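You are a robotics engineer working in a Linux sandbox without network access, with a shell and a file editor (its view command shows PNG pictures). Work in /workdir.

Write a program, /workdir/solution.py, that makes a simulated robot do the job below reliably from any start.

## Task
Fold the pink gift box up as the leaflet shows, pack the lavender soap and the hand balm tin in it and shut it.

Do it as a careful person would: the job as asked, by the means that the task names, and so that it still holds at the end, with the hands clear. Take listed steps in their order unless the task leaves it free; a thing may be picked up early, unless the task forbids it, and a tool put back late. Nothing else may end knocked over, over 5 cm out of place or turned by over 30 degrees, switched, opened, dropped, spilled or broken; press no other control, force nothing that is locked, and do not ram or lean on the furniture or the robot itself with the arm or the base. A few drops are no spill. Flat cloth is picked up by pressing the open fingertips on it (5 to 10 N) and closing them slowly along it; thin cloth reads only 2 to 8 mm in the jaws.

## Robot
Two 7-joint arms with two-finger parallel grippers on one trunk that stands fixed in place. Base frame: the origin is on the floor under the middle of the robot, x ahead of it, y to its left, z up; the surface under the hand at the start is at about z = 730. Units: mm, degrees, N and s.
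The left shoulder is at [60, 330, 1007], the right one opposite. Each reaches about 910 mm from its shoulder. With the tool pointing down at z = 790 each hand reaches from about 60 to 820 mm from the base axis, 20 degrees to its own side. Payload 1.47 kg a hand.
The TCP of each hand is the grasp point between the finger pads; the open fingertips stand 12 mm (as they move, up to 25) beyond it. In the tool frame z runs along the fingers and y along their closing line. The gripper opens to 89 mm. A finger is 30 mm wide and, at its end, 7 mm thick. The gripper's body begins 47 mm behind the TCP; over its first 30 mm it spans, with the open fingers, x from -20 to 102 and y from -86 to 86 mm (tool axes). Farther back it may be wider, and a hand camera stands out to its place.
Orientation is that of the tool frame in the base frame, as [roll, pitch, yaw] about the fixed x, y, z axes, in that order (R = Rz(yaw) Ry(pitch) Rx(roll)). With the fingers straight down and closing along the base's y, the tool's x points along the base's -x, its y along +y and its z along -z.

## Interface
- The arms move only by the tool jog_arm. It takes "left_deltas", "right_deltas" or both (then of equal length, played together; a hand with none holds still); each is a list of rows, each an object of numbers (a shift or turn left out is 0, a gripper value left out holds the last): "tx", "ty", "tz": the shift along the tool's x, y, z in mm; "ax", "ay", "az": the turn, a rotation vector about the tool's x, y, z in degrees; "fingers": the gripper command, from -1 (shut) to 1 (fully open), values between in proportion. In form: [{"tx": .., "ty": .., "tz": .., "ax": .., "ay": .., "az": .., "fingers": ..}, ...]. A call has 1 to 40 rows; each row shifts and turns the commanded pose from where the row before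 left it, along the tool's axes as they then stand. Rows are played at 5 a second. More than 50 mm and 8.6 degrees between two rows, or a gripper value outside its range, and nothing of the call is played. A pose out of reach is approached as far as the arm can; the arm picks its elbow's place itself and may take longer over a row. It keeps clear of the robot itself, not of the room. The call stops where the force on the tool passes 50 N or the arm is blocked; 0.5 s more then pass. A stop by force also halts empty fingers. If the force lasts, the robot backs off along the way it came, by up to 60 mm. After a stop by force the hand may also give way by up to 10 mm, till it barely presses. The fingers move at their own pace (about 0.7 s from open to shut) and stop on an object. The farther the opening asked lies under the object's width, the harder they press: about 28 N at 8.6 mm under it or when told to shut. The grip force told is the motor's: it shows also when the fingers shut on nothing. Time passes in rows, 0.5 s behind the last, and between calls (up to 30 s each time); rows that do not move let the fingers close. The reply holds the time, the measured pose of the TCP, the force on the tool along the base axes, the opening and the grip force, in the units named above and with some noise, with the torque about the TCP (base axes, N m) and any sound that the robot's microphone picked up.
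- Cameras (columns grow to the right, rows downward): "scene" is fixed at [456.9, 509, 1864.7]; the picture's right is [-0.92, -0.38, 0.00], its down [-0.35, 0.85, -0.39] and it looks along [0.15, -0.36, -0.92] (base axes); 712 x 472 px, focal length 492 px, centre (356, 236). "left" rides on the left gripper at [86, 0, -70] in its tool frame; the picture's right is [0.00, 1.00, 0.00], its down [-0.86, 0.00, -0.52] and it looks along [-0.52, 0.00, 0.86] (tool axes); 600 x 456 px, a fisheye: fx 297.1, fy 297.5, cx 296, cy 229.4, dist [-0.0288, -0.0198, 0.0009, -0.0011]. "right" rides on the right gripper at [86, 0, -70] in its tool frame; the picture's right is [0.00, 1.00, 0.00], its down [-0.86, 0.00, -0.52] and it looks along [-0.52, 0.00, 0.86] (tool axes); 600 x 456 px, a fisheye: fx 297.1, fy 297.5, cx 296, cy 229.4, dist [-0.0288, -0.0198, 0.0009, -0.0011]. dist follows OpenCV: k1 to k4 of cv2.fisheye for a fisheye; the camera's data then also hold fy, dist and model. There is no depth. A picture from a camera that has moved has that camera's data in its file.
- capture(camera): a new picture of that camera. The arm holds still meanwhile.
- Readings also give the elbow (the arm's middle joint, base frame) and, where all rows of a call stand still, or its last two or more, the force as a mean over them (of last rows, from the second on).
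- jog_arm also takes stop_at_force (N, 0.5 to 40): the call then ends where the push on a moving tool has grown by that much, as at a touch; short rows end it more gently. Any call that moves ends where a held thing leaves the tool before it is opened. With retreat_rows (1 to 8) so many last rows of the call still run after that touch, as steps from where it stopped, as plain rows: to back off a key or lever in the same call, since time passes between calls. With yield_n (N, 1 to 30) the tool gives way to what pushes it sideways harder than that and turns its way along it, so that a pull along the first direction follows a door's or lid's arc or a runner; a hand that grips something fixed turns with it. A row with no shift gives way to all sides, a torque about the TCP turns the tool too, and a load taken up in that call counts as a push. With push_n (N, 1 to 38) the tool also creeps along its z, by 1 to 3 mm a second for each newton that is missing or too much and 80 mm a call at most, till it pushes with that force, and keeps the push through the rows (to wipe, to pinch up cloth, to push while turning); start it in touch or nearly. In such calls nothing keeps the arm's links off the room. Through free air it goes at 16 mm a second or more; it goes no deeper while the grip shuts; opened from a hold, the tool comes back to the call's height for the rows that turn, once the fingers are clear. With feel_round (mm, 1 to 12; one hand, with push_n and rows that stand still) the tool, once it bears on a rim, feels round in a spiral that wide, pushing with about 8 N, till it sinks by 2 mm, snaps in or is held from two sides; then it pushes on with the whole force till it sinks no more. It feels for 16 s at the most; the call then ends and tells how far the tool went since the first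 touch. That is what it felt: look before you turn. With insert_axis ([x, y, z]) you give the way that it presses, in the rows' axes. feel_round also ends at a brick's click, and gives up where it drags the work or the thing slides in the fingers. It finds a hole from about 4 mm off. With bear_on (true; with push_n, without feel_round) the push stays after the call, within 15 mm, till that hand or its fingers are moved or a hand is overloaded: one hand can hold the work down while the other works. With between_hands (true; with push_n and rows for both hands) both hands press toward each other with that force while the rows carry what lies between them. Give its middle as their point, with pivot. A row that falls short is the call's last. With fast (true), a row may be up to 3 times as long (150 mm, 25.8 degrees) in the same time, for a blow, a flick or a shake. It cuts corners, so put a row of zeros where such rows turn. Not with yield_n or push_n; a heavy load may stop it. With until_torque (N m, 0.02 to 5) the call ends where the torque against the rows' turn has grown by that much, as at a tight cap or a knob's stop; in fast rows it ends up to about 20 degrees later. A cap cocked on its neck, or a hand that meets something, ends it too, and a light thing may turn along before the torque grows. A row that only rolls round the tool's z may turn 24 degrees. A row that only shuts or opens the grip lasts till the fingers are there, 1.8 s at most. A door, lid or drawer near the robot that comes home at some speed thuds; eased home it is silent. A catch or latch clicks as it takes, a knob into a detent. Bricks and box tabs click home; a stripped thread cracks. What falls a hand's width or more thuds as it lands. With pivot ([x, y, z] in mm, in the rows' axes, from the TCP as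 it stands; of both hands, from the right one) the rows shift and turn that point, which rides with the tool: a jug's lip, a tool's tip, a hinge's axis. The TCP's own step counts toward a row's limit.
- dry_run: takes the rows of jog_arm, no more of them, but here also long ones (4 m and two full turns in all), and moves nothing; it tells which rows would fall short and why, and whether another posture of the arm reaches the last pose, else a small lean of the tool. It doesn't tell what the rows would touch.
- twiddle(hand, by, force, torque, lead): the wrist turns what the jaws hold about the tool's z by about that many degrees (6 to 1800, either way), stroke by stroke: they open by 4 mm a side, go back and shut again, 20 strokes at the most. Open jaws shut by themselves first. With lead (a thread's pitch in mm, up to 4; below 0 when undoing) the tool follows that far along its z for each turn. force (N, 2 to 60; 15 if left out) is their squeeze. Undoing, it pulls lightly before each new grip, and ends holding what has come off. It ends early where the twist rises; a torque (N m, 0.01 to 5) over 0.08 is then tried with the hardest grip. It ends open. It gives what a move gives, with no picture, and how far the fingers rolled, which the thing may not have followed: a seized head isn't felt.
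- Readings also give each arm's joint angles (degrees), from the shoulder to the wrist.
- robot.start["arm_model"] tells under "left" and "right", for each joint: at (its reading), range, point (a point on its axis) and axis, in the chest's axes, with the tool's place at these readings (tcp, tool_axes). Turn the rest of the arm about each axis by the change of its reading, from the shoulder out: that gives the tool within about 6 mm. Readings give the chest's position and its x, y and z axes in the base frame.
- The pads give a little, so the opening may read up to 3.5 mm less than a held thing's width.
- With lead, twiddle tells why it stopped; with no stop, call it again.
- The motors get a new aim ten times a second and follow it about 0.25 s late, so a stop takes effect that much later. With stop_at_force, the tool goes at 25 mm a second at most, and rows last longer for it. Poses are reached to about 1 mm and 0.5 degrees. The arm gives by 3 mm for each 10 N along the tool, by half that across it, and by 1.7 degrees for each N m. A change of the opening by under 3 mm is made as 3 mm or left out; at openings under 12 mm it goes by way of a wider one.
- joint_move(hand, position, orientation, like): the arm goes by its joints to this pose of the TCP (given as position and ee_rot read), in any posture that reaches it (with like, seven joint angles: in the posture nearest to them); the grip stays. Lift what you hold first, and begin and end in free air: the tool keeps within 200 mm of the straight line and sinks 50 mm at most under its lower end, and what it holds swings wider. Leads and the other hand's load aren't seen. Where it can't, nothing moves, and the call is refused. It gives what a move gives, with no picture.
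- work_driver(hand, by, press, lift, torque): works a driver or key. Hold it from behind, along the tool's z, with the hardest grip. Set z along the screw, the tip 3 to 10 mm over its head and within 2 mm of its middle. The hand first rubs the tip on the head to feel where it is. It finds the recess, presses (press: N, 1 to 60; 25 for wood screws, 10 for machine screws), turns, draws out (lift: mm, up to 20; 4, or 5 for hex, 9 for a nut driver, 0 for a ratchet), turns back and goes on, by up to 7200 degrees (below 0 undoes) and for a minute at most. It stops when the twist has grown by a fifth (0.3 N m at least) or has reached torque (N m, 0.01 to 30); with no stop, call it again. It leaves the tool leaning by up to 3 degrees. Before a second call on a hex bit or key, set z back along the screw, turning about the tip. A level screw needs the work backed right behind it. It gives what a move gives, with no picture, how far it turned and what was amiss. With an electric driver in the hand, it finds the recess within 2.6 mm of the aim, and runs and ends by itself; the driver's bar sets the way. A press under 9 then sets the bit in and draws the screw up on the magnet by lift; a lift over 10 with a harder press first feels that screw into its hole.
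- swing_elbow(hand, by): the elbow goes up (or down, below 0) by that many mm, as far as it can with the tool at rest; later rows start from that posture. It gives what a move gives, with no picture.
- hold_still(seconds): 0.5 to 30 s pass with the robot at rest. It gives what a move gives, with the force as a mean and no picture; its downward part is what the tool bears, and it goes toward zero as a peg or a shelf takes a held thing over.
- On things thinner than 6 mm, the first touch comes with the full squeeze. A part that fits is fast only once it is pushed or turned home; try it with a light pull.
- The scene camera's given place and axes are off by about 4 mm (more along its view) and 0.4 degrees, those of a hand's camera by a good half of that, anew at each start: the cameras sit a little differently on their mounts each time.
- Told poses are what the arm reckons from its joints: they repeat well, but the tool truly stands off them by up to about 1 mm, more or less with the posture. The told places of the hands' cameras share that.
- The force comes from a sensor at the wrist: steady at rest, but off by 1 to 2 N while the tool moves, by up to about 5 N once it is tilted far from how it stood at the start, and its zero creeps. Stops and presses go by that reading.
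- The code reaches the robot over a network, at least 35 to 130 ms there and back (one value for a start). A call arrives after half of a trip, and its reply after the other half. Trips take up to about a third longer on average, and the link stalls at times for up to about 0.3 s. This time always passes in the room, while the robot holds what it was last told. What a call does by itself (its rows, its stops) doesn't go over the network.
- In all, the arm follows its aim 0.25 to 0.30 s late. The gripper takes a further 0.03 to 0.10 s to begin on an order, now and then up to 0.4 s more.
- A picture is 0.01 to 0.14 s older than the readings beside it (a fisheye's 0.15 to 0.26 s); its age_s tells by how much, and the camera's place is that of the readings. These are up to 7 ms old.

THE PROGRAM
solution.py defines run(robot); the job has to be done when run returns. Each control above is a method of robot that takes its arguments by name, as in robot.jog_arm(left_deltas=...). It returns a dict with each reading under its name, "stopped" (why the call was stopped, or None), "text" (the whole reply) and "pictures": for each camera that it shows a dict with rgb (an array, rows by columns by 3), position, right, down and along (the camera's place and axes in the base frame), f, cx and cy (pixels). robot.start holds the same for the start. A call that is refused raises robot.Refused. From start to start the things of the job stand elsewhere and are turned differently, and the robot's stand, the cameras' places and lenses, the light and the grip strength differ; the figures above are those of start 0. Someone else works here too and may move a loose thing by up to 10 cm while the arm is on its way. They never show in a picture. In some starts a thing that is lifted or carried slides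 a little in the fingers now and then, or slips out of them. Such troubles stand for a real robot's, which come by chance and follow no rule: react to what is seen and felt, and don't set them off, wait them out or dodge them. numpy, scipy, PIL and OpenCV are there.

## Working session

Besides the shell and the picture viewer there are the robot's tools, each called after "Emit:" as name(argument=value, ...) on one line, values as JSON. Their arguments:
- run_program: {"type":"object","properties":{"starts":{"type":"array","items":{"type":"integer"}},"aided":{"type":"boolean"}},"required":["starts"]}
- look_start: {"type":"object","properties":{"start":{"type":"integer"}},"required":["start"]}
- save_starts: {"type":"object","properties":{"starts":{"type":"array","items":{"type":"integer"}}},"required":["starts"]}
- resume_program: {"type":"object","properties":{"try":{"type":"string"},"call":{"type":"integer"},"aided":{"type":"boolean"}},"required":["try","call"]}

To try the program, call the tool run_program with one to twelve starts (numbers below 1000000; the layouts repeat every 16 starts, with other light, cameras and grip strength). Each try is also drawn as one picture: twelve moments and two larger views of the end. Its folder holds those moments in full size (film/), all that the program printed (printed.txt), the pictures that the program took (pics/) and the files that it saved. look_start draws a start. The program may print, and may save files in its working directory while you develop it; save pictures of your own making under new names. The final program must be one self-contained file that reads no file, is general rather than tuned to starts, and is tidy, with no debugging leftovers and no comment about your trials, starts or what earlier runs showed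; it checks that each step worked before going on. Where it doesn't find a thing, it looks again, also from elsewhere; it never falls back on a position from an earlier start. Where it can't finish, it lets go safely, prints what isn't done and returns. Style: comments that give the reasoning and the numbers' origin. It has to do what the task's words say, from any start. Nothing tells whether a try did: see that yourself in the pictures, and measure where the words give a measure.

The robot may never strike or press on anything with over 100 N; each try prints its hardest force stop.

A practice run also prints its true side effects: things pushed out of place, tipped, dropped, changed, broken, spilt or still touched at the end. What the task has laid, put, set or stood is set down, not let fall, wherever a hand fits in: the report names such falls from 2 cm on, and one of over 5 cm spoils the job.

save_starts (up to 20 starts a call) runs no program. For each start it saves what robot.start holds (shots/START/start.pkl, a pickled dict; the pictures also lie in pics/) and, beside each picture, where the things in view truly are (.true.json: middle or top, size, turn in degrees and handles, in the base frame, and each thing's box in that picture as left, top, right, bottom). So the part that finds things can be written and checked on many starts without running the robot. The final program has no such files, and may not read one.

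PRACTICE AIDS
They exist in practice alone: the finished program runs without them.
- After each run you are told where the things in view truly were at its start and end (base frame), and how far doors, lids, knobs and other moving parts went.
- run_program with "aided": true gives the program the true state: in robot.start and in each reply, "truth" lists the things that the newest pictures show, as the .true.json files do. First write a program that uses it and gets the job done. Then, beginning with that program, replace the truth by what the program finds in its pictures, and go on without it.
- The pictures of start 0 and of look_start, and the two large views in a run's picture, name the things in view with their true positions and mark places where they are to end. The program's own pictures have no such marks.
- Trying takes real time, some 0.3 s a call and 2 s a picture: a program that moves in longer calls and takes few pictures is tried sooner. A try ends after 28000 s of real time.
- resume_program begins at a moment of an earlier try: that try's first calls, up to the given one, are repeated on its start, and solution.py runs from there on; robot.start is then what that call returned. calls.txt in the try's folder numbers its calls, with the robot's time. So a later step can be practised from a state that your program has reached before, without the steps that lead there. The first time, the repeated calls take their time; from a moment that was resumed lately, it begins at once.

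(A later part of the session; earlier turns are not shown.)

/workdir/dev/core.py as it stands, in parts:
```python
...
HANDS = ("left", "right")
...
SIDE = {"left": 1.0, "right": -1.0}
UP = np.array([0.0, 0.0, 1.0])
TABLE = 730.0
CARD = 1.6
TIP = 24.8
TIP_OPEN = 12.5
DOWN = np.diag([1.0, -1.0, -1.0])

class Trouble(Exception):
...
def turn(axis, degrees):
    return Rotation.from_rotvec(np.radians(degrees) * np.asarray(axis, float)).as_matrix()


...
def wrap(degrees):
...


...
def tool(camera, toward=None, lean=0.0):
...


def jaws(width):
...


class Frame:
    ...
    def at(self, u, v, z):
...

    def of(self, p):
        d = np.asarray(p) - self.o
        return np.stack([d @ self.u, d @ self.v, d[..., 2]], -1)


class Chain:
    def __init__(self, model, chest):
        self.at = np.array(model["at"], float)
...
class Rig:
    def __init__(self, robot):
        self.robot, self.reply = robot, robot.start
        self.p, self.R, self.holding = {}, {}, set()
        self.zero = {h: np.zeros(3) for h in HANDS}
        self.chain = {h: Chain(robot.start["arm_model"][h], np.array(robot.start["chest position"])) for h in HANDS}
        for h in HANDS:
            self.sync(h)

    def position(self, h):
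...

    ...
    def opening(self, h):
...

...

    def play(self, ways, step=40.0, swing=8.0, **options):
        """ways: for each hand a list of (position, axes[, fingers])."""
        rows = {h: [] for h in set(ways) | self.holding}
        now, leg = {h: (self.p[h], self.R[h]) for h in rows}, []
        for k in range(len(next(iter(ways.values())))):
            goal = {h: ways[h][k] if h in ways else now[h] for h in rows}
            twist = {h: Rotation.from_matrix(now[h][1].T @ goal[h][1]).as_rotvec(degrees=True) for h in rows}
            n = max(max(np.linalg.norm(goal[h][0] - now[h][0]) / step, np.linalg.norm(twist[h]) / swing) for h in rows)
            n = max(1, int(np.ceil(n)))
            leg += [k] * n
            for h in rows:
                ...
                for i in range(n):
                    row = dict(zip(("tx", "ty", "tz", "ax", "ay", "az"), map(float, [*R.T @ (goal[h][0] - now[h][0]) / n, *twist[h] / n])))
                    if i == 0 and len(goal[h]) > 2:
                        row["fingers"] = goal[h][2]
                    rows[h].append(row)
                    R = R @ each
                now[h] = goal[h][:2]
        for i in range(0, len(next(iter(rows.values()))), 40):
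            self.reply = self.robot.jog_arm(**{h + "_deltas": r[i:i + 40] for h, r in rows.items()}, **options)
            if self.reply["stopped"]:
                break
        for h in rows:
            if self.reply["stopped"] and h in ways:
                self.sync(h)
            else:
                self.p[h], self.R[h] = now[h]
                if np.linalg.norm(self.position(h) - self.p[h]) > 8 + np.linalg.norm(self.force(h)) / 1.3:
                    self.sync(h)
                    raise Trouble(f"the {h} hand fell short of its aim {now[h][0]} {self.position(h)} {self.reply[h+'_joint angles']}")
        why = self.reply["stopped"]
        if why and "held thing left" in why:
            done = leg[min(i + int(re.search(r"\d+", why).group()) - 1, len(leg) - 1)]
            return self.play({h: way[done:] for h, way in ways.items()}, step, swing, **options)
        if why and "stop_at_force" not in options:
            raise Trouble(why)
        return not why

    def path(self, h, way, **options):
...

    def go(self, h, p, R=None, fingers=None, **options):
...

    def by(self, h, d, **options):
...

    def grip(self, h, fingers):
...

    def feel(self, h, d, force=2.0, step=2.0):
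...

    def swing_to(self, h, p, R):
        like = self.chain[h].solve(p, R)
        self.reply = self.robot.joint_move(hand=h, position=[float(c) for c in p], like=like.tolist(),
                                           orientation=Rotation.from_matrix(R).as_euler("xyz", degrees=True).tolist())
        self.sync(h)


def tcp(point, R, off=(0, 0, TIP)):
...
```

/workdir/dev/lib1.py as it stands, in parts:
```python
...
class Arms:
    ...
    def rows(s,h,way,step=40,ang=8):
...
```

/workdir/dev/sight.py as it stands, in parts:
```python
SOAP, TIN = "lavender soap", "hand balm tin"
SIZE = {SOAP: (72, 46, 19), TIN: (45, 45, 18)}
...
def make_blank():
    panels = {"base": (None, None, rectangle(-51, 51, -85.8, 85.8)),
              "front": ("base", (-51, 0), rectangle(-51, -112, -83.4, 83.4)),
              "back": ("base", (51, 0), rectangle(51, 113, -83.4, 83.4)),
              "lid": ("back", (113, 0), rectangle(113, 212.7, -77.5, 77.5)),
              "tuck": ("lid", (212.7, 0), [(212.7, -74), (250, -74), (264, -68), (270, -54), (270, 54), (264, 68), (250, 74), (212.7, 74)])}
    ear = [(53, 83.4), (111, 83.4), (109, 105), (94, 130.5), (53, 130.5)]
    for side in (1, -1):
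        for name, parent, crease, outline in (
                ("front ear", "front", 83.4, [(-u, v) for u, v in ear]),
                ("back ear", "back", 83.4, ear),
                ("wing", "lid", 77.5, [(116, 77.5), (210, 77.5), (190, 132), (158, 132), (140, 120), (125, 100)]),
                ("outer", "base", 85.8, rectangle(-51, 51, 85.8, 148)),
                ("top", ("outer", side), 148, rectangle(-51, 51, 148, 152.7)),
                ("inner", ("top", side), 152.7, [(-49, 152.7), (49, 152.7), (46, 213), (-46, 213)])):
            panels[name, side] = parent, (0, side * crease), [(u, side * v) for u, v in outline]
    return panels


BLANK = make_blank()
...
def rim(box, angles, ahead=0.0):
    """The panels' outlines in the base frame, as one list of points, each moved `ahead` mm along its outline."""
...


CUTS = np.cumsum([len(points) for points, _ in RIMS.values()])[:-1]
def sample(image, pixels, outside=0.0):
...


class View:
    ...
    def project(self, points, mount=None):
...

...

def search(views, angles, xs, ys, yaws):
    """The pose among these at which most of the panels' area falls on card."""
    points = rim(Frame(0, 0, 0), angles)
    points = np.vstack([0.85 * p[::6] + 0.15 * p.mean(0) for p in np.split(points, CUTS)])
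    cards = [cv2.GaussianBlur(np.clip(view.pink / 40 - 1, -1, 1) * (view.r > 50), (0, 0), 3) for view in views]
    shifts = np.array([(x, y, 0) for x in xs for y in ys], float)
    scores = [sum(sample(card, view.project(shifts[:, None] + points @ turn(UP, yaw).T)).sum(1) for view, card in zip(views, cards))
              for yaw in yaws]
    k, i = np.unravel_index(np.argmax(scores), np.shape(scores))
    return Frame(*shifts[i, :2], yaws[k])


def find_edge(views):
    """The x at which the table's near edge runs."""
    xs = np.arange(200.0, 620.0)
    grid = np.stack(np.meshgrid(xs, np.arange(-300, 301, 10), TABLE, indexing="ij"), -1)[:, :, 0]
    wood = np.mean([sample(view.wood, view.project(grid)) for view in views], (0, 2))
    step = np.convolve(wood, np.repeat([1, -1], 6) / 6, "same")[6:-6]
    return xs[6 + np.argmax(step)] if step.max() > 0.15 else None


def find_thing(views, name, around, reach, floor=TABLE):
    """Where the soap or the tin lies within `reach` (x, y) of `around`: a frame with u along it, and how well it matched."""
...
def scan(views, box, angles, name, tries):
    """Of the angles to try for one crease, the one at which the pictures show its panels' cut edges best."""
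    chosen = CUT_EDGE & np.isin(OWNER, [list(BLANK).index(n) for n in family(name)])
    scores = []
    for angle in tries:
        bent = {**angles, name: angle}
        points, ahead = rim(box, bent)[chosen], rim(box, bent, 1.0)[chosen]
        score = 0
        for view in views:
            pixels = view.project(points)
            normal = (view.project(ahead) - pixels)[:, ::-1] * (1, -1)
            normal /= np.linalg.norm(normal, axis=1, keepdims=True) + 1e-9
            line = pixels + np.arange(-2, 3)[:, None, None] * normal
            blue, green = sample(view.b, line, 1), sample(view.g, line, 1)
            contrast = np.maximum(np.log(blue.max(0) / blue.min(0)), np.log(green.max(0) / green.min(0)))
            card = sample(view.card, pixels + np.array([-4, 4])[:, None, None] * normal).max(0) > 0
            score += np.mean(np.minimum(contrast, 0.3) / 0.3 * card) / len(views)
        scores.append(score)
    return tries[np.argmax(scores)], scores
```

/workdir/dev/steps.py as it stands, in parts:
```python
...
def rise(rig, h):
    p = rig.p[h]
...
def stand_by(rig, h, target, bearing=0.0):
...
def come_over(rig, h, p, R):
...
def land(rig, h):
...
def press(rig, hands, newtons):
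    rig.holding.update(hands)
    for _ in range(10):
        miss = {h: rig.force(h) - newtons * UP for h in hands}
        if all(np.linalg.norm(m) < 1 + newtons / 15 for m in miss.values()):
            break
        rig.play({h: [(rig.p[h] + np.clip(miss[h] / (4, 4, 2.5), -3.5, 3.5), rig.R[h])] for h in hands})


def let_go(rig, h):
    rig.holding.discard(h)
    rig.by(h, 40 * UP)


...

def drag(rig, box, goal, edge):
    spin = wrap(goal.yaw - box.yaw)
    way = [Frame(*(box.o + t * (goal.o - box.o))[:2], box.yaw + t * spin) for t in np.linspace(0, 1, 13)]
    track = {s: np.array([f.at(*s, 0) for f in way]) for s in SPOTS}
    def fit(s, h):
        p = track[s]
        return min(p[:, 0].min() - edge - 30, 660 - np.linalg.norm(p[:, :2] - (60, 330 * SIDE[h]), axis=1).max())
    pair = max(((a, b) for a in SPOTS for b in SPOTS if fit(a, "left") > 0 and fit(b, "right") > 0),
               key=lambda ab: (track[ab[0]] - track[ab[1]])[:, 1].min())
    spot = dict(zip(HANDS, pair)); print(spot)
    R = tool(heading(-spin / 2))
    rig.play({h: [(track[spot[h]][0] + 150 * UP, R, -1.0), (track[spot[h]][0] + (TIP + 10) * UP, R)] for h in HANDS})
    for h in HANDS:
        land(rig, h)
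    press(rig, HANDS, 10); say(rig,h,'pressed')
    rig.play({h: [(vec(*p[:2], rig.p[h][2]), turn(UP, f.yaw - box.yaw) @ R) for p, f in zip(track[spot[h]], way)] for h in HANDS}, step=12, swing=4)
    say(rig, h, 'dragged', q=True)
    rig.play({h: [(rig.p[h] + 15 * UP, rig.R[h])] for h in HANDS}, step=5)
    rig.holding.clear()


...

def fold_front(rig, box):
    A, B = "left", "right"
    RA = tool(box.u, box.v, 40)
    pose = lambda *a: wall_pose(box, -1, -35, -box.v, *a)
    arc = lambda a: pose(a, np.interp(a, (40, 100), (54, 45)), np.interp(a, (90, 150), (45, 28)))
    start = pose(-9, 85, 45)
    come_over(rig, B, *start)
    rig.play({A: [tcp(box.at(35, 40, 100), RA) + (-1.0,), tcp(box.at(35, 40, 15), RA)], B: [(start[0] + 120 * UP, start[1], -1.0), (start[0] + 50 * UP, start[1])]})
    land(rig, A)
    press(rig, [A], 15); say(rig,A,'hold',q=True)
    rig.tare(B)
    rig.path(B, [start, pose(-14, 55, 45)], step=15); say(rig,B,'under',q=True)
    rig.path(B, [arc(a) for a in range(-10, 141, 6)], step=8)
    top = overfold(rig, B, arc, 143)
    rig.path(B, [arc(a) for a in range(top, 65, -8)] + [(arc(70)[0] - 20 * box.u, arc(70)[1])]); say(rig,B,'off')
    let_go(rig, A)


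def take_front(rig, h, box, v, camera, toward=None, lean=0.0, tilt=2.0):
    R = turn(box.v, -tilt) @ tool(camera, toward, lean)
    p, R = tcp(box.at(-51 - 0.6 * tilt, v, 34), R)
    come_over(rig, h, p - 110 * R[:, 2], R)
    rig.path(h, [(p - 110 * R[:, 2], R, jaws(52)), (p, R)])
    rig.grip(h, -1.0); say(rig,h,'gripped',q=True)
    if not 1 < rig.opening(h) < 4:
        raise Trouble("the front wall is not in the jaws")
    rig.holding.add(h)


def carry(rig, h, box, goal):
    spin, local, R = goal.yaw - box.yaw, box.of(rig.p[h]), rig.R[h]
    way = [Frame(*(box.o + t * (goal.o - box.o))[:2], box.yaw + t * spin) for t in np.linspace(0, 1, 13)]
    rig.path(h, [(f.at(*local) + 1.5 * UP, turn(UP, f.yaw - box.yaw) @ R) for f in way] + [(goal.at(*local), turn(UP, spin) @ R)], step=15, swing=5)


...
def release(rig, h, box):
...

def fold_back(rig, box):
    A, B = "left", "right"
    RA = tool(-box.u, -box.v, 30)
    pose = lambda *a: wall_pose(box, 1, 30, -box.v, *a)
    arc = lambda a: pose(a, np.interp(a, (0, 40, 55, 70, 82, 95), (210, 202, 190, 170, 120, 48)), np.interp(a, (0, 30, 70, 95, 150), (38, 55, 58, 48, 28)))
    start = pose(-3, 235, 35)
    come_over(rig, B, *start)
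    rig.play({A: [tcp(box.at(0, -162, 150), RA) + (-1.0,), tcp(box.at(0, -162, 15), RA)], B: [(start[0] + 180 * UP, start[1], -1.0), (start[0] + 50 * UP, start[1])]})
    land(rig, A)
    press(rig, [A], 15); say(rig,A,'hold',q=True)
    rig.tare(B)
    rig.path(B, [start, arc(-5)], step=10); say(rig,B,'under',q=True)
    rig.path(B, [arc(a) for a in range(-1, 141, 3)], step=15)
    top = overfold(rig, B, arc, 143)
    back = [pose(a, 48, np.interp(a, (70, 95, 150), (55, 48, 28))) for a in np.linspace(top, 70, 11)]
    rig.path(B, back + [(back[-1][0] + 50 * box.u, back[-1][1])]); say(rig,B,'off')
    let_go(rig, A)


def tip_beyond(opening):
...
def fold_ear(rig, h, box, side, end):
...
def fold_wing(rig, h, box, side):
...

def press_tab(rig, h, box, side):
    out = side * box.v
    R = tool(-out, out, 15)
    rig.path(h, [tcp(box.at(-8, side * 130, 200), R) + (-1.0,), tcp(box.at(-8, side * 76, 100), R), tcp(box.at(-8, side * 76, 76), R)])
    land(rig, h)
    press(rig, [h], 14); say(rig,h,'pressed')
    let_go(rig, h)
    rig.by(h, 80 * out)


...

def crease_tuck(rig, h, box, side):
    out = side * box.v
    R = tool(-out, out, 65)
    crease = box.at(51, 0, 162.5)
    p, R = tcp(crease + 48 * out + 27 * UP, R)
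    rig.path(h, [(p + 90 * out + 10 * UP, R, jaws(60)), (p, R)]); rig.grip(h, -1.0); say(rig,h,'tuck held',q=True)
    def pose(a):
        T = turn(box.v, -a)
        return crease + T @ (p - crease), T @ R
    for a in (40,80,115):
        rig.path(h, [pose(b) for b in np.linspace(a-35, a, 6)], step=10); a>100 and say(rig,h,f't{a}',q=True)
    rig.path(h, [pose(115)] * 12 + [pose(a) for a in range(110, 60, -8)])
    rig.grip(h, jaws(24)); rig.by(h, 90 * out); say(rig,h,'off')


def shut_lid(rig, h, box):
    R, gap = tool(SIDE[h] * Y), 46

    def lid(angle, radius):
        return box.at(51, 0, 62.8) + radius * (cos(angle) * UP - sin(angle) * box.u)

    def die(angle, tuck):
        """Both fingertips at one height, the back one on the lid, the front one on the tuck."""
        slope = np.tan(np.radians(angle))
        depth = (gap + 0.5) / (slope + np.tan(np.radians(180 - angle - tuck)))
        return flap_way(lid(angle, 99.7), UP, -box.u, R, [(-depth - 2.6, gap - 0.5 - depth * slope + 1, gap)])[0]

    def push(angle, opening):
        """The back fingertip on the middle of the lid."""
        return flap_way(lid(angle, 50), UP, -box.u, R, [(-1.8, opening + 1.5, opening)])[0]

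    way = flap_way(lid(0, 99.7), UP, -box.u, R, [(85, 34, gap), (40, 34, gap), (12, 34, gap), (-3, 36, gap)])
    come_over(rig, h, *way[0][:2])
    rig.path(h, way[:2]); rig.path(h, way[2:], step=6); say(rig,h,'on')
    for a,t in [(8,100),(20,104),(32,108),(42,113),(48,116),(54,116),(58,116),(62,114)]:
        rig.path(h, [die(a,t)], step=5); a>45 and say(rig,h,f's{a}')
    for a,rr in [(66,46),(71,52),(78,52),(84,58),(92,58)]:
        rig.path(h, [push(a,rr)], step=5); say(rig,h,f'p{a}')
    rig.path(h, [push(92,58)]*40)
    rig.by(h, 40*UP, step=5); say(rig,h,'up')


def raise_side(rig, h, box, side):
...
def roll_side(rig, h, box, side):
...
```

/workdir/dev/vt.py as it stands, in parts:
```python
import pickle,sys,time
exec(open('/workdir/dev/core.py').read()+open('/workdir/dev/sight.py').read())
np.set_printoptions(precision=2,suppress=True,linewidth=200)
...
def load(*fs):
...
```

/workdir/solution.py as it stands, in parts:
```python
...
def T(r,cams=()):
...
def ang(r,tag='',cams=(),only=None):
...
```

```bash
cd /workdir; cp dev/steps.py dev/steps_aided.py; cp dev/core.py dev/core_aided.py
python3 - <<'E'
import re
s=open('dev/core.py').read()
s=s.replace("self.p, self.R, self.holding = {}, {}, set()","self.p, self.R, self.holding, self.clicks = {}, {}, {}, 0")
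s=s.replace("rows = {h: [] for h in set(ways) | self.holding}","rows = {h: [] for h in HANDS if h in ways or h in self.holding}")
s=s.replace('''            self.reply = self.robot.jog_arm(**{h + "_deltas": r[i:i + 40] for h, r in rows.items()}, **options)
''','''            self.call("jog_arm", **{h + "_deltas": r[i:i + 40] for h, r in rows.items()}, **options)
''')
s=s.replace('''f"the {h} hand fell short of its aim {now[h][0]} {self.position(h)} {self.reply[h+'_joint angles']}")''','''f"the {h} hand fell short of its aim")''')
s=s.replace('''        if why and "held thing left" in why:
''','''        if why and "held thing left" in why:
            for h, what in list(self.holding.items()):
                if f"{h} hand" in why and what != PRESS:
                    del self.holding[h]
                    raise Trouble(f"the {what} slipped from the {h} hand")
''')
s=s.replace('''    def play(self''','''    def call(self, control, **arguments):
        try:
            self.reply = getattr(self.robot, control)(**arguments)
        except self.robot.Refused as refusal:
            raise Trouble(f"a move was refused ({refusal})")
        self.clicks += "click" in str(self.reply.get("heard"))

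    def play(self''')
s=s.replace('''        self.reply = self.robot.joint_move(hand=h, position=[float(c) for c in p], like=like.tolist(),
                                           orientation=''','''        self.call("joint_move", hand=h, position=[float(c) for c in p], like=like.tolist(),
                  orientation=''')
s=s.replace("DOWN = np.diag",'PRESS, WALL = "press", "front wall"\nDOWN = np.diag')
open('dev/core.py','w').write(s)

s=open('dev/steps.py').read()
s=s.replace("; print(spot)","")
s=re.sub(r"; (a>\d+|i>6) and say\(.*","",s)
s=re.sub(r"; say\(rig, ?(h|A|B|holder),[^;\n]*","",s)
s=re.sub(r"\n +say\(rig.*","",s)
s=re.sub(r"; snap\(rig[^;\n]*","",s)
s=s.replace("rig.holding.update(hands)","rig.holding.update(dict.fromkeys(hands, PRESS))")
s=s.replace("rig.holding.discard(h)","rig.holding.pop(h, None)").replace("rig.holding.add(h)","rig.holding[h] = WALL")
s=s.replace("def drag(rig, box, goal, edge):","def drag(rig, box, goal, edge, confirm):")
s=s.replace('''    rig.play({h: [(track[spot[h]][0] + 150 * UP, R, -1.0), (track[spot[h]][0] + (TIP + 10) * UP, R)] for h in HANDS})
''','''    rig.play({h: [(track[spot[h]][0] + 150 * UP, R, -1.0)] for h in HANDS})
    confirm()
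    rig.play({h: [(track[spot[h]][0] + (TIP + 10) * UP, R)] for h in HANDS})
''')
s=s.replace("def fold_front(rig, box):","def fold_front(rig, box, confirm):")
s=s.replace('''    rig.play({A: [tcp(box.at(35, 40, 100), RA) + (-1.0,), tcp(box.at(35, 40, 15), RA)], B: [(start[0] + 120 * UP, start[1], -1.0), (start[0] + 50 * UP, start[1])]})
''','''    rig.play({A: [tcp(box.at(35, 40, 100), RA) + (-1.0,)], B: [(start[0] + 120 * UP, start[1], -1.0)]})
    confirm()
    rig.play({A: [tcp(box.at(35, 40, 15), RA)], B: [(start[0] + 50 * UP, start[1])]})
''')
s=s.replace("def fold_back(rig, box):","def fold_back(rig, box, confirm):")
s=s.replace('''    rig.play({A: [tcp(box.at(0, -162, 150), RA) + (-1.0,), tcp(box.at(0, -162, 15), RA)], B: [(start[0] + 180 * UP, start[1], -1.0), (start[0] + 50 * UP, start[1])]})
''','''    rig.play({A: [tcp(box.at(0, -162, 150), RA) + (-1.0,)], B: [(start[0] + 180 * UP, start[1], -1.0)]})
    confirm()
    rig.play({A: [tcp(box.at(0, -162, 15), RA)], B: [(start[0] + 50 * UP, start[1])]})
''')
s=s.replace("def take_front(rig, h, box, v, camera, toward=None, lean=0.0, tilt=2.0):\n    R = turn(box.v, -tilt) @ tool(camera, toward, lean)\n","def take_front(rig, h, box, v, R, tilt, confirm):\n    R = turn(box.v, -tilt) @ R\n")
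s=s.replace("    rig.path(h, [(p - 110 * R[:, 2], R, jaws(52)), (p, R)])\n","    rig.go(h, p - 110 * R[:, 2], R, jaws(52))\n    confirm()\n    rig.go(h, p)\n")
a=s.index("def press_tab"); b=s.index("def crease_tuck")
s=s[:a]+'''def press_tab(rig, h, box, side, confirm):
    out = side * box.v
    R = tool(-out, out, 15)
    come_over(rig, h, box.at(0, side * 130, 0), R)
    rig.go(h, *tcp(box.at(-8, side * 130, 200), R), -1.0)
    confirm()
    rig.path(h, [tcp(box.at(-8, side * 76, 100), R), tcp(box.at(-8, side * 76, 76), R)])
    land(rig, h)
    press(rig, [h], 14)
    let_go(rig, h)
    rig.by(h, 80 * out)


def grasp(name, place):
    return tcp(place.at(0, 0, SIZE[name][2] / 2), tool(place.u, place.u, 10), (0, 0, tip_beyond(SIZE[name][1])))


def pick(rig, h, name, place, play):
    width = SIZE[name][1]
    p, R = grasp(name, place)
    rig.path(h, [(p + 100 * UP, R, jaws(width + 2 * play)), (p + 22 * UP, R)])
    if rig.feel(h, -22 * UP, 6, 5):
        raise Trouble(f"a finger came down on the {name}")
    rig.grip(h, jaws(width + 8))
    rig.grip(h, jaws(width - 5))
    if abs(rig.opening(h) - width) > 3.5:
        raise Trouble(f"the {name} is not in the jaws")
    rig.holding[h] = name


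def set_down(rig, h, drop, play, aside=0.0):
    width = SIZE[rig.holding[h]][1]
    rig.feel(h, -drop * UP, 3)
    del rig.holding[h]
    rig.by(h, 0.8 * UP + aside, fingers=jaws(width + 2 * play))
    rig.path(h, [(rig.p[h], rig.R[h])] * 2 + [(rig.p[h] + 50 * UP, rig.R[h])], step=25)


def park(rig, h, spot):
    p, R = grasp(rig.holding[h], spot)
    rig.path(h, [(rig.p[h] + 12 * UP, rig.R[h]), (p + 12 * UP, R)], step=25)
    set_down(rig, h, 16, 10)


def pack(rig, h, box, v):
    name, side = rig.holding[h], np.sign(box.of(rig.p[h])[1])
    p, R = grasp(name, Frame(*box.at(1, v, 0)[:2], wrap(box.yaw + 180), TABLE + CARD))
    beside = p + (200 * side - v) * box.v - 20 * box.u
    way = [(rig.p[h] + 12 * UP, rig.R[h]), (beside + 12 * UP, R), (beside + 80 * UP, R)]
    rig.path(h, way + [(p + 80 * UP - 12 * box.u, R), (p + 68 * UP, R)], step=25)
    if rig.feel(h, -45 * UP, 3, 4):
        rig.path(h, [(p + 80 * UP - 12 * box.u, R)] + way[:0:-1], step=25)
        raise Trouble(f"the {name} met the box's rim")
    set_down(rig, h, 27, 3.5, -2 * np.sign(v) * box.v)
    rig.path(h, [(p + 110 * UP - 15 * box.u, R), (beside + 120 * UP, R)], step=25)


'''+s[b:]
s=s.replace("def shut_lid(rig, h, box):","def shut_lid(rig, h, box, confirm):")
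s=s.replace("    rig.path(h, way[:2]); rig.path(h, way[2:], step=6)","    rig.path(h, way[:1])\n    confirm()\n    rig.path(h, way[1:2])\n    rig.path(h, way[2:], step=6)")
open('dev/steps.py','w').write(s)
E
grep -n "say\|snap" dev/steps.py
cat > dev/job.py <<'E'


EARS = ("front ear", "back ear")
TRIES = 3


class Job:
    def __init__(self, robot):
        self.rig = Rig(robot)
        self.mount = {h: np.zeros(6) for h in HANDS}
        self.angles = dict.fromkeys(list(BLANK)[1:], 0.0)
        self.box = self.edge = None
        self.places, self.locked = {}, set()

    def pictures(self, hands=HANDS):
        return [View(self.rig.robot.capture(camera=h)["pictures"][h], h, self.mount) for h in hands]

    def watch(self, target, bearing=0.0):
        free = [h for h in HANDS if h not in self.rig.holding]
        try:
            for h in free:
                stand_by(self.rig, h, target, bearing * SIDE[h])
        except Trouble:
            for h in free[::-1]:
                stand_by(self.rig, h, target, bearing * SIDE[h])
        return self.pictures()

    def survey(self):
        for target in ((600, 0), (520, 120), (520, -120)):
            views = self.watch(target)
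            box = search(views, self.angles, Frame(560, 0, 0), 240, 180)
            for bearing in (70, -70):
                views += self.watch(box.at(60, 0, 0), bearing)
            self.mount.update({h: np.zeros(6) for h in HANDS})
            self.box, _, quality = fit(views, box, self.angles, [], HANDS)
            self.edge = find_edge(views)
            if quality > 0.6 and self.edge:
                return views
        raise Trouble("the flat box or the table's edge is not to be seen")

    def measure(self, views, box, angles, creases):
        box = fit(views, box, angles, [])[0]
        for name in creases:
            close = [view for view in views if view.hand in self.rig.holding and name[0] in EARS]
            angles = {**angles, name: scan(close or views, box, angles, name, np.arange(-16.0, 111, 2))[0]}
        return fit(views, box, angles, [name for name in creases if name[0] not in EARS])

    def look(self, expected=None, creases=()):
        expected = {**self.angles, **(expected or {})}
        for bearing in (0, 40, -40):
            views = self.watch(self.box.at(60 * (expected["back"] < 45), 0, 0), bearing)
            best = self.measure(views, self.box, expected, creases)
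            if best[2] < 0.65:
                again = [self.measure(views, search(views, angles, self.box, 144, 180), angles, creases) for angles in (expected, self.angles)]
                best = max([best] + again, key=lambda result: result[2])
            if best[2] > 0.45:
                self.box, self.angles = best[:2]
                return views
        raise Trouble("the box is not to be made out")

    def confirm(self):
        box, _, quality = fit(self.pictures(), self.box, self.angles, [])
        if quality < 0.35 or not box.near(self.box, 6, 6, 3):
            raise Trouble("the box has been moved")

    def back_off(self):
        rig = self.rig
        for h in sorted(HANDS, key=lambda h: h in rig.holding):
            what = rig.holding.get(h)
            if what in SIZE:
                set_down(rig, h, rig.p[h][2] - TABLE - 25, 4)
            elif what == WALL:
                release(rig, h, self.box)
            elif rig.p[h][2] < TABLE + 250:
                rig.holding.pop(h, None)
                rig.grip(h, jaws(min(rig.opening(h) + 10, 88)))
                rig.by(h, -70 * rig.R[h][:, 2], step=15)
            rise(rig, h)

    def achieve(self, what, done, step, expected=None, creases=()):
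        for _ in range(TRIES):
            if done():
                return
            try:
                step()
            except Trouble as trouble:
                print(f"{what}: {trouble}")
                self.back_off()
            self.look(expected, creases)
        if not done():
            raise Trouble(f"{what} did not work")

    def fold(self, what, least, step, expected):
        self.achieve(what, lambda: all(self.angles[name] >= angle for name, angle in least.items()), step, expected, list(least))

    def spot(self, name, views, around, reach, floor=TABLE):
        place, match = max((find_thing([view], name, around, reach, floor) for view in views), key=lambda found: found[1])
        return place if match > 0.62 else None

    def find(self, name):
        middle = self.edge + 200
        for hands, y in ((HANDS, 0), (["left"], 330), (["right"], -330)):
            for h in hands:
                stand_by(self.rig, h, (middle, y))
            place = self.spot(name, self.pictures(hands), (middle, 0), (200, 600))
            if place:
                return place
        raise Trouble(f"the {name} is not to be seen")

    def fetch(self, name):
        place = self.places.pop(name, None)
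        for _ in range(TRIES):
            place = place or self.find(name)
            h = "left" if place.o[1] > 0 else "right"
            p, R = grasp(name, place)
            come_over(self.rig, h, p, R)
            self.rig.go(h, p + 110 * UP, R, 1.0)
            aimed, place = place, self.spot(name, self.pictures([h]), place.o[:2], (130, 130))
            if place and np.linalg.norm(place.o - aimed.o) < 30:
                place = Frame(*place.o[:2], aimed.yaw + wrap(2 * (place.yaw - aimed.yaw)) / 2)
                pick(self.rig, h, name, place, 13)
                return h
        raise Trouble(f"the {name} is not where it was seen")

    def clear_away(self, name):
        def step():
            h = self.fetch(name)
            spot = Frame(self.edge + (120 if name == SOAP else 200), 450 * SIDE[h], 0)
            park(self.rig, h, spot)
            self.places[name] = self.spot(name, self.pictures([h]), spot.o[:2], (60, 60))

        self.achieve(f"moving the {name} aside", lambda: self.places.get(name) and abs(self.places[name].o[1]) > 420, step)

    def front_up(self):
        goal = Frame(self.edge + 72, 0, 0)

        def pull():
            drag(self.rig, self.box, goal, self.edge, self.confirm)
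            self.box = goal

        def step():
            self.achieve("pulling the blank to the edge", lambda: self.box.near(goal, 6, 30, 3), pull)
            fold_front(self.rig, self.box, self.confirm)

        self.fold("raising the front wall", {"front": 82}, step, {"front": 88, ("front ear", 1): -13, ("front ear", -1): -13})

    def back_up(self):
        goal = Frame(min(self.edge + 200, 625), -40, 180)

        def turn_round():
            rig, box = self.rig, self.box
            take_front(rig, "right", box, 35, tool(-box.v), 2, self.confirm)
            carry(rig, "right", box, goal)
            self.box = goal
            rig.grip("right", jaws(20))
            let_go(rig, "right")

        def step():
            self.achieve("turning the blank round", lambda: self.box.near(goal, 8, 30, 4), turn_round)
            fold_back(self.rig, self.box, self.confirm)

        self.fold("raising the back wall", {"back": 82}, step, {"back": 88, ("back ear", 1): -9, ("back ear", -1): -9})

    def let_loose(self):
        for h in list(self.rig.holding):
            release(self.rig, h, self.box)
            self.look()

    def get_ready(self, side):
        """One hand takes the front wall, the other comes to that side of the box and is returned."""
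        rig = self.rig
        holder, worker = HANDS if side > 0 else HANDS[::-1]
        if holder not in rig.holding:
            self.let_loose()
            box = self.box
            take_front(rig, holder, box, -25 * side, tool(side * box.v, -side * box.v, 42), 0 if self.locked else 2, self.confirm)
            goal = Frame(np.clip(525, self.edge + 105, self.edge + 170), 0, 180)
            if not box.near(goal, 10, 20, 5):
                carry(rig, holder, box, goal)
                self.box = goal
            self.look()
        out = side * self.box.v
        come_over(rig, worker, self.box.o + 200 * out, tool(-out, out, 62))
        return worker

    def ears_in(self, side):
        def step():
            h = self.get_ready(side)
            for end, ear in zip((-1, 1), EARS):
                if self.angles[ear, side] < 76:
                    fold_ear(self.rig, h, self.box, side, end)

        self.fold("folding the ears in", {(ear, side): 76 for ear in EARS}, step, {(ear, side): 86 for ear in EARS})

    def side_up(self, side):
        def step():
            h = self.get_ready(side)
            raise_side(self.rig, h, self.box, side)
            roll_side(self.rig, h, self.box, side)

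        self.fold("folding a side wall", {("outer", side): 82}, step, {("outer", side): 90, ("top", side): 86, ("inner", side): 94})

    def lock(self, side):
        self.let_loose()
        clicks = self.rig.clicks
        press_tab(self.rig, "right" if side > 0 else "left", self.box, side, self.confirm)
        self.locked.add(side)
        self.look()

    def packed(self, name, views):
        place = self.spot(name, views, self.box.o[:2], (70, 70), TABLE + CARD)
        return place if place and np.all(np.abs(self.box.of(place.o)[:2]) < (35, 65)) else None

    def put_in(self, name, v):
        self.achieve(f"packing the {name}", lambda: self.packed(name, self.pictures()), lambda: pack(self.rig, self.fetch(name), self.box, v))

    def flaps(self, side):
        def step():
            h = self.get_ready(side)
            if self.angles["tuck"] < 50:
                crease_tuck(self.rig, h, self.box, side)
            if self.angles["wing", side] < 82:
                fold_wing(self.rig, h, self.box, side)

        self.fold("folding the lid's flaps", {"tuck": 50, ("wing", side): 82}, step, {"tuck": 62, ("wing", side): 90})

    def shut(self):
        self.let_loose()
        self.fold("shutting the lid", {"lid": 85}, lambda: shut_lid(self.rig, "right", self.box, self.confirm), {"lid": 90, "tuck": 89})

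    def stages(self):
        def start():
            views = self.survey()
            self.places = {name: self.spot(name, views[:2], (self.edge + 200, 0), (200, 600)) for name in SIZE}

        return [("find the box", start),
                ("make room", lambda: [self.clear_away(name) for name in SIZE]),
                ("raise the front wall", self.front_up),
                ("raise the back wall", self.back_up),
                ("fold the ears in", lambda: [self.ears_in(side) for side in (-1, 1)]),
                ("fold the side walls", lambda: [self.side_up(side) for side in (1, -1)]),
                ("press the tabs home", lambda: [self.lock(side) for side in (-1, 1)]),
                ("pack the soap", lambda: self.put_in(SOAP, -27)),
                ("pack the tin", lambda: self.put_in(TIN, 30)),
                ("fold the lid's flaps", lambda: [self.flaps(side) for side in (-1, 1)]),
                ("shut the lid", self.shut)]


def run(robot):
    job = Job(robot)
    stages = job.stages()
    for k, (_, stage) in enumerate(stages):
        try:
            stage()
        except Trouble as trouble:
            print(f"Stopped: {trouble}. Not done: {', '.join(name for name, _ in stages[k:])}.")
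            job.back_off()
            return
    print("The box is folded, packed and shut.")
E
python3 - <<'E'
s=open('/workdir/dev/sight.py').read()
a=s.index("def search("); b=s.index("def find_edge")
s=s[:a]+'''def search(views, angles, box, reach, spin):
    """The pose within `reach` mm and `spin` degrees of `box` at which most of the panels' area falls on card."""
    points = rim(Frame(0, 0, 0), angles)
    points = np.vstack([0.85 * p[::6] + 0.15 * p.mean(0) for p in np.split(points, CUTS)])
    cards = [cv2.GaussianBlur(np.clip(view.pink / 40 - 1, -1, 1) * (view.r > 50), (0, 0), 3) for view in views]
    for steps, turns in ((np.arange(-reach, reach + 1, 16), np.arange(-spin, spin, 10)), (np.arange(-16, 17, 4), np.arange(-8, 9, 2))):
        shifts = np.array([(box.o[0] + x, box.o[1] + y, 0) for x in steps for y in steps])
        scores = [sum(sample(card, view.project(shifts[:, None] + points @ turn(UP, box.yaw + t).T)).sum(1) for view, card in zip(views, cards))
                  for t in turns]
        k, i = np.unravel_index(np.argmax(scores), np.shape(scores))
        box = Frame(*shifts[i, :2], box.yaw + turns[k])
    return box


'''+s[b:]
open('/workdir/dev/sight.py','w').write(s)
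s=open('/workdir/dev/core.py').read()
s=s.replace('''d[..., 2]], -1)
''','''d[..., 2]], -1)

    def near(self, other, dx, dy, degrees):
        return np.all(np.abs([*(self.o - other.o)[:2], wrap(self.yaw - other.yaw)]) < (dx, dy, degrees))
''')
open('/workdir/dev/core.py','w').write(s)
s=open('/workdir/dev/steps.py').read()
s=s.replace("spin, local, R = goal.yaw - box.yaw, box.of(rig.p[h]), rig.R[h]","spin, local, R = wrap(goal.yaw - box.yaw - 90) + 90, box.of(rig.p[h]), rig.R[h]")
open('/workdir/dev/steps.py','w').write(s)
E
cat > dev/debug.py <<'E'


# ---- dev hooks
import pickle, sys
np.set_printoptions(precision=1,suppress=True,linewidth=250)
def sh(n): return ''.join(w[0] for w in n.split()[3:]) if len(n.split())>4 else n.split()[-1]
def kn(k): return k if isinstance(k,str) else ''.join(w[0] for w in k[0].split())+'+-'[k[1]<0]
NM={'front wall':'front','back wall':'back','lid':'lid','tuck flap':'tuck'}
for s_,n_ in ((1,'left'),(-1,'right')):
    for a_,b_ in (('front ear','front ear'),('back ear','back ear'),('lid wing','wing'),('outer wall','outer'),('wall top','top'),('inner wall','inner')): NM[f'pink gift box {n_} {a_}'[14:]]=(b_,s_)
def tb(d):
    if 'pink gift box' not in d: return None
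    b=d['pink gift box']; y=np.radians(b['yaw']+90)
    ref={'back wall':(51,0),'front wall':(-51,0),'left outer wall':(0,85.8),'right outer wall':(0,-85.8)}
    A=[(0,0)];Q=[b['centre'][:2]]
    for n,p in ref.items():
        if 'pink gift box '+n in d: A.append(p);Q.append(d['pink gift box '+n]['pivot'][:2])
    A=np.array(A,float)@[1,1j];Q=np.array(Q)@[1,1j]
    k=np.sum((Q-Q.mean())*np.conj(A-A.mean()))+15000*np.exp(1j*y); k/=abs(k); c=Q.mean()-k*A.mean()
    return Frame(c.real,c.imag,np.degrees(np.angle(k)))
class Spy:
    def __init__(s,r):
        s.r=r; s.start=r.start; s.Refused=r.Refused; s.pos={}; s.ang={}; s.last=r.start; s.n=0; s.log=open('spy.txt','w'); s.looks=[]; s.views=[]; s.truth={}; s.peak={}
        if 'arm_model' not in r.start:
            o=pickle.load(open('/workdir/shots/5/start.pkl','rb')); r.start['arm_model']=o['arm_model']; r.start['chest position']=o['chest position']
        s.note(r.start,'start')
    def note(s,o,n):
        l=o if 'left_position' in o else s.last; ch=''
        f=sys._getframe(2); st=[]
        while f and len(st)<2:
            if f.f_code.co_name not in ('call','play','path','go','by','grip','feel','swing_to','<listcomp>','<lambda>','pictures','step','w'): st.append(f'{f.f_code.co_name}:{f.f_lineno}' if not st else f.f_code.co_name)
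            f=f.f_back
        for t in o.get('truth',[]):
            if t['name'] in ('pink gift box',SOAP,TIN):
                c=np.r_[t['centre'],t['yaw'],t.get('tilt',0)]; old=s.pos.get(t['name'])
                if old is None or np.abs(c-old).max()>1.5:
                    ch+=f" {t['name'][:4]}{c.astype(int)}"; s.pos[t['name']]=c
                    if old is not None and np.linalg.norm((c-old)[:3])>12:
                        d=[min(np.linalg.norm(np.array(k[h+'_position'])-old[:3]) for h in HANDS) for k in (s.last,l)]
                        if d[0]>(200 if 'box' in t['name'] else 45): print(f"  MOVED {t['name']} {old}->{c} call {s.n} {st} tcp dist {d[0]:.0f}->{d[1]:.0f}")
            elif 'now' in t:
                k=NM[t['name'][14:]]
                if abs(t['now']-s.ang.get(k,0))>1.5: ch+=f" {kn(k)}={t['now']:.0f}"; s.ang[k]=t['now']
        hs=[h for h in HANDS if np.linalg.norm(np.subtract(l[h+'_position'],s.last[h+'_position']))>.5 or abs(l[h+'_opening']-s.last[h+'_opening'])>.5 or np.linalg.norm(l[h+'_wrist_force'])>4]
        for h in HANDS: k=st[0].split(':')[0]; s.peak[k]=max(s.peak.get(k,0),round(np.linalg.norm(l[h+'_wrist_force'])))
        s.last=l
        print(s.n,l['time'],*st,*[f"{h[0]}{np.array(l[h+'_position']).astype(int)} F{np.array(l[h+'_wrist_force']).round().astype(int)} o{l[h+'_opening']}" for h in hs],(o.get('stopped') or '')[:70],o.get('heard') or '',ch,file=s.log,flush=True)
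    def __getattr__(s,n):
        def f(**k):
            o=getattr(s.r,n)(**k); s.n+=1; s.note(o,n)
            if n=='capture':
                v=dict(o['pictures'][k['camera']]); v['name']=k['camera']; s.views.append(v); s.truth.update({t['name']:t for t in o.get('truth',[])})
            else: s.views=[]; s.truth={}
            return o
        return f
def hook(cls,name,after):
    fn=getattr(cls,name)
    def w(self,*a,**k):
        try: o=fn(self,*a,**k)
        except Trouble as e: after(self,name+'FAIL',None,a); raise
        after(self,name,o,a); return o
    setattr(cls,name,w)
LASTFIT=[]
_fit=fit
def fit(*a,**k):
    o=_fit(*a,**k); LASTFIT[:]=o; return o
def logged(job,name,o,a):
    s=job.rig.robot; T=tb(s.truth); b=job.box if name in('look','survey') else (LASTFIT[0] if LASTFIT else None)
    s.looks.append(dict(tag=name,views=s.views[-2:],truth=s.truth,time=s.last['time'],call=s.n,true_angles=dict(s.ang),state=(job.box and (*job.box.o[:2],job.box.yaw),dict(job.angles),dict(job.mount),job.edge,dict(job.rig.holding))))
    if name.startswith('spot'): print('  SEE',a[0],o and (o.o[:2],o.yaw),s.truth.get(a[0],{}).get('centre'),file=s.log,flush=True); return
    cr=a[1] if len(a)>1 else ()
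    print('  SEE',name,len(s.looks)-1,b and np.r_[b.o[:2],wrap(b.yaw)],'err',T and b and np.r_[(b.o-T.o)[:2],wrap(b.yaw-T.yaw)],f'q={LASTFIT[2]:.2f}' if LASTFIT else '',*[f'{kn(k)}={job.angles[k]:.0f}/{s.ang.get(k,0):.0f}' for k in cr],file=s.log,flush=True)
for n_ in ('look','confirm','survey','spot'): hook(Job,n_,logged)
_run=run
def run(robot):
    s=Spy(robot)
    try: _run(s)
    finally:
        pickle.dump(s.looks,open('looks.pkl','wb')); print('peaks',{k:v for k,v in s.peak.items() if v>8},'end',*[f'{kn(k)}={v:.0f}' for k,v in s.ang.items()])
E
cat > dev/b.sh <<'E'
#!/bin/bash
# b.sh [extra files]: build solution.py
cd /workdir; cat dev/core.py dev/sight.py dev/steps.py dev/job.py "$@" > solution.py; python3 -m py_compile solution.py
E
sed -i '1s/^/\n\n/' dev/steps.py; dev/b.sh dev/debug.py
```

```text
(no output)
```

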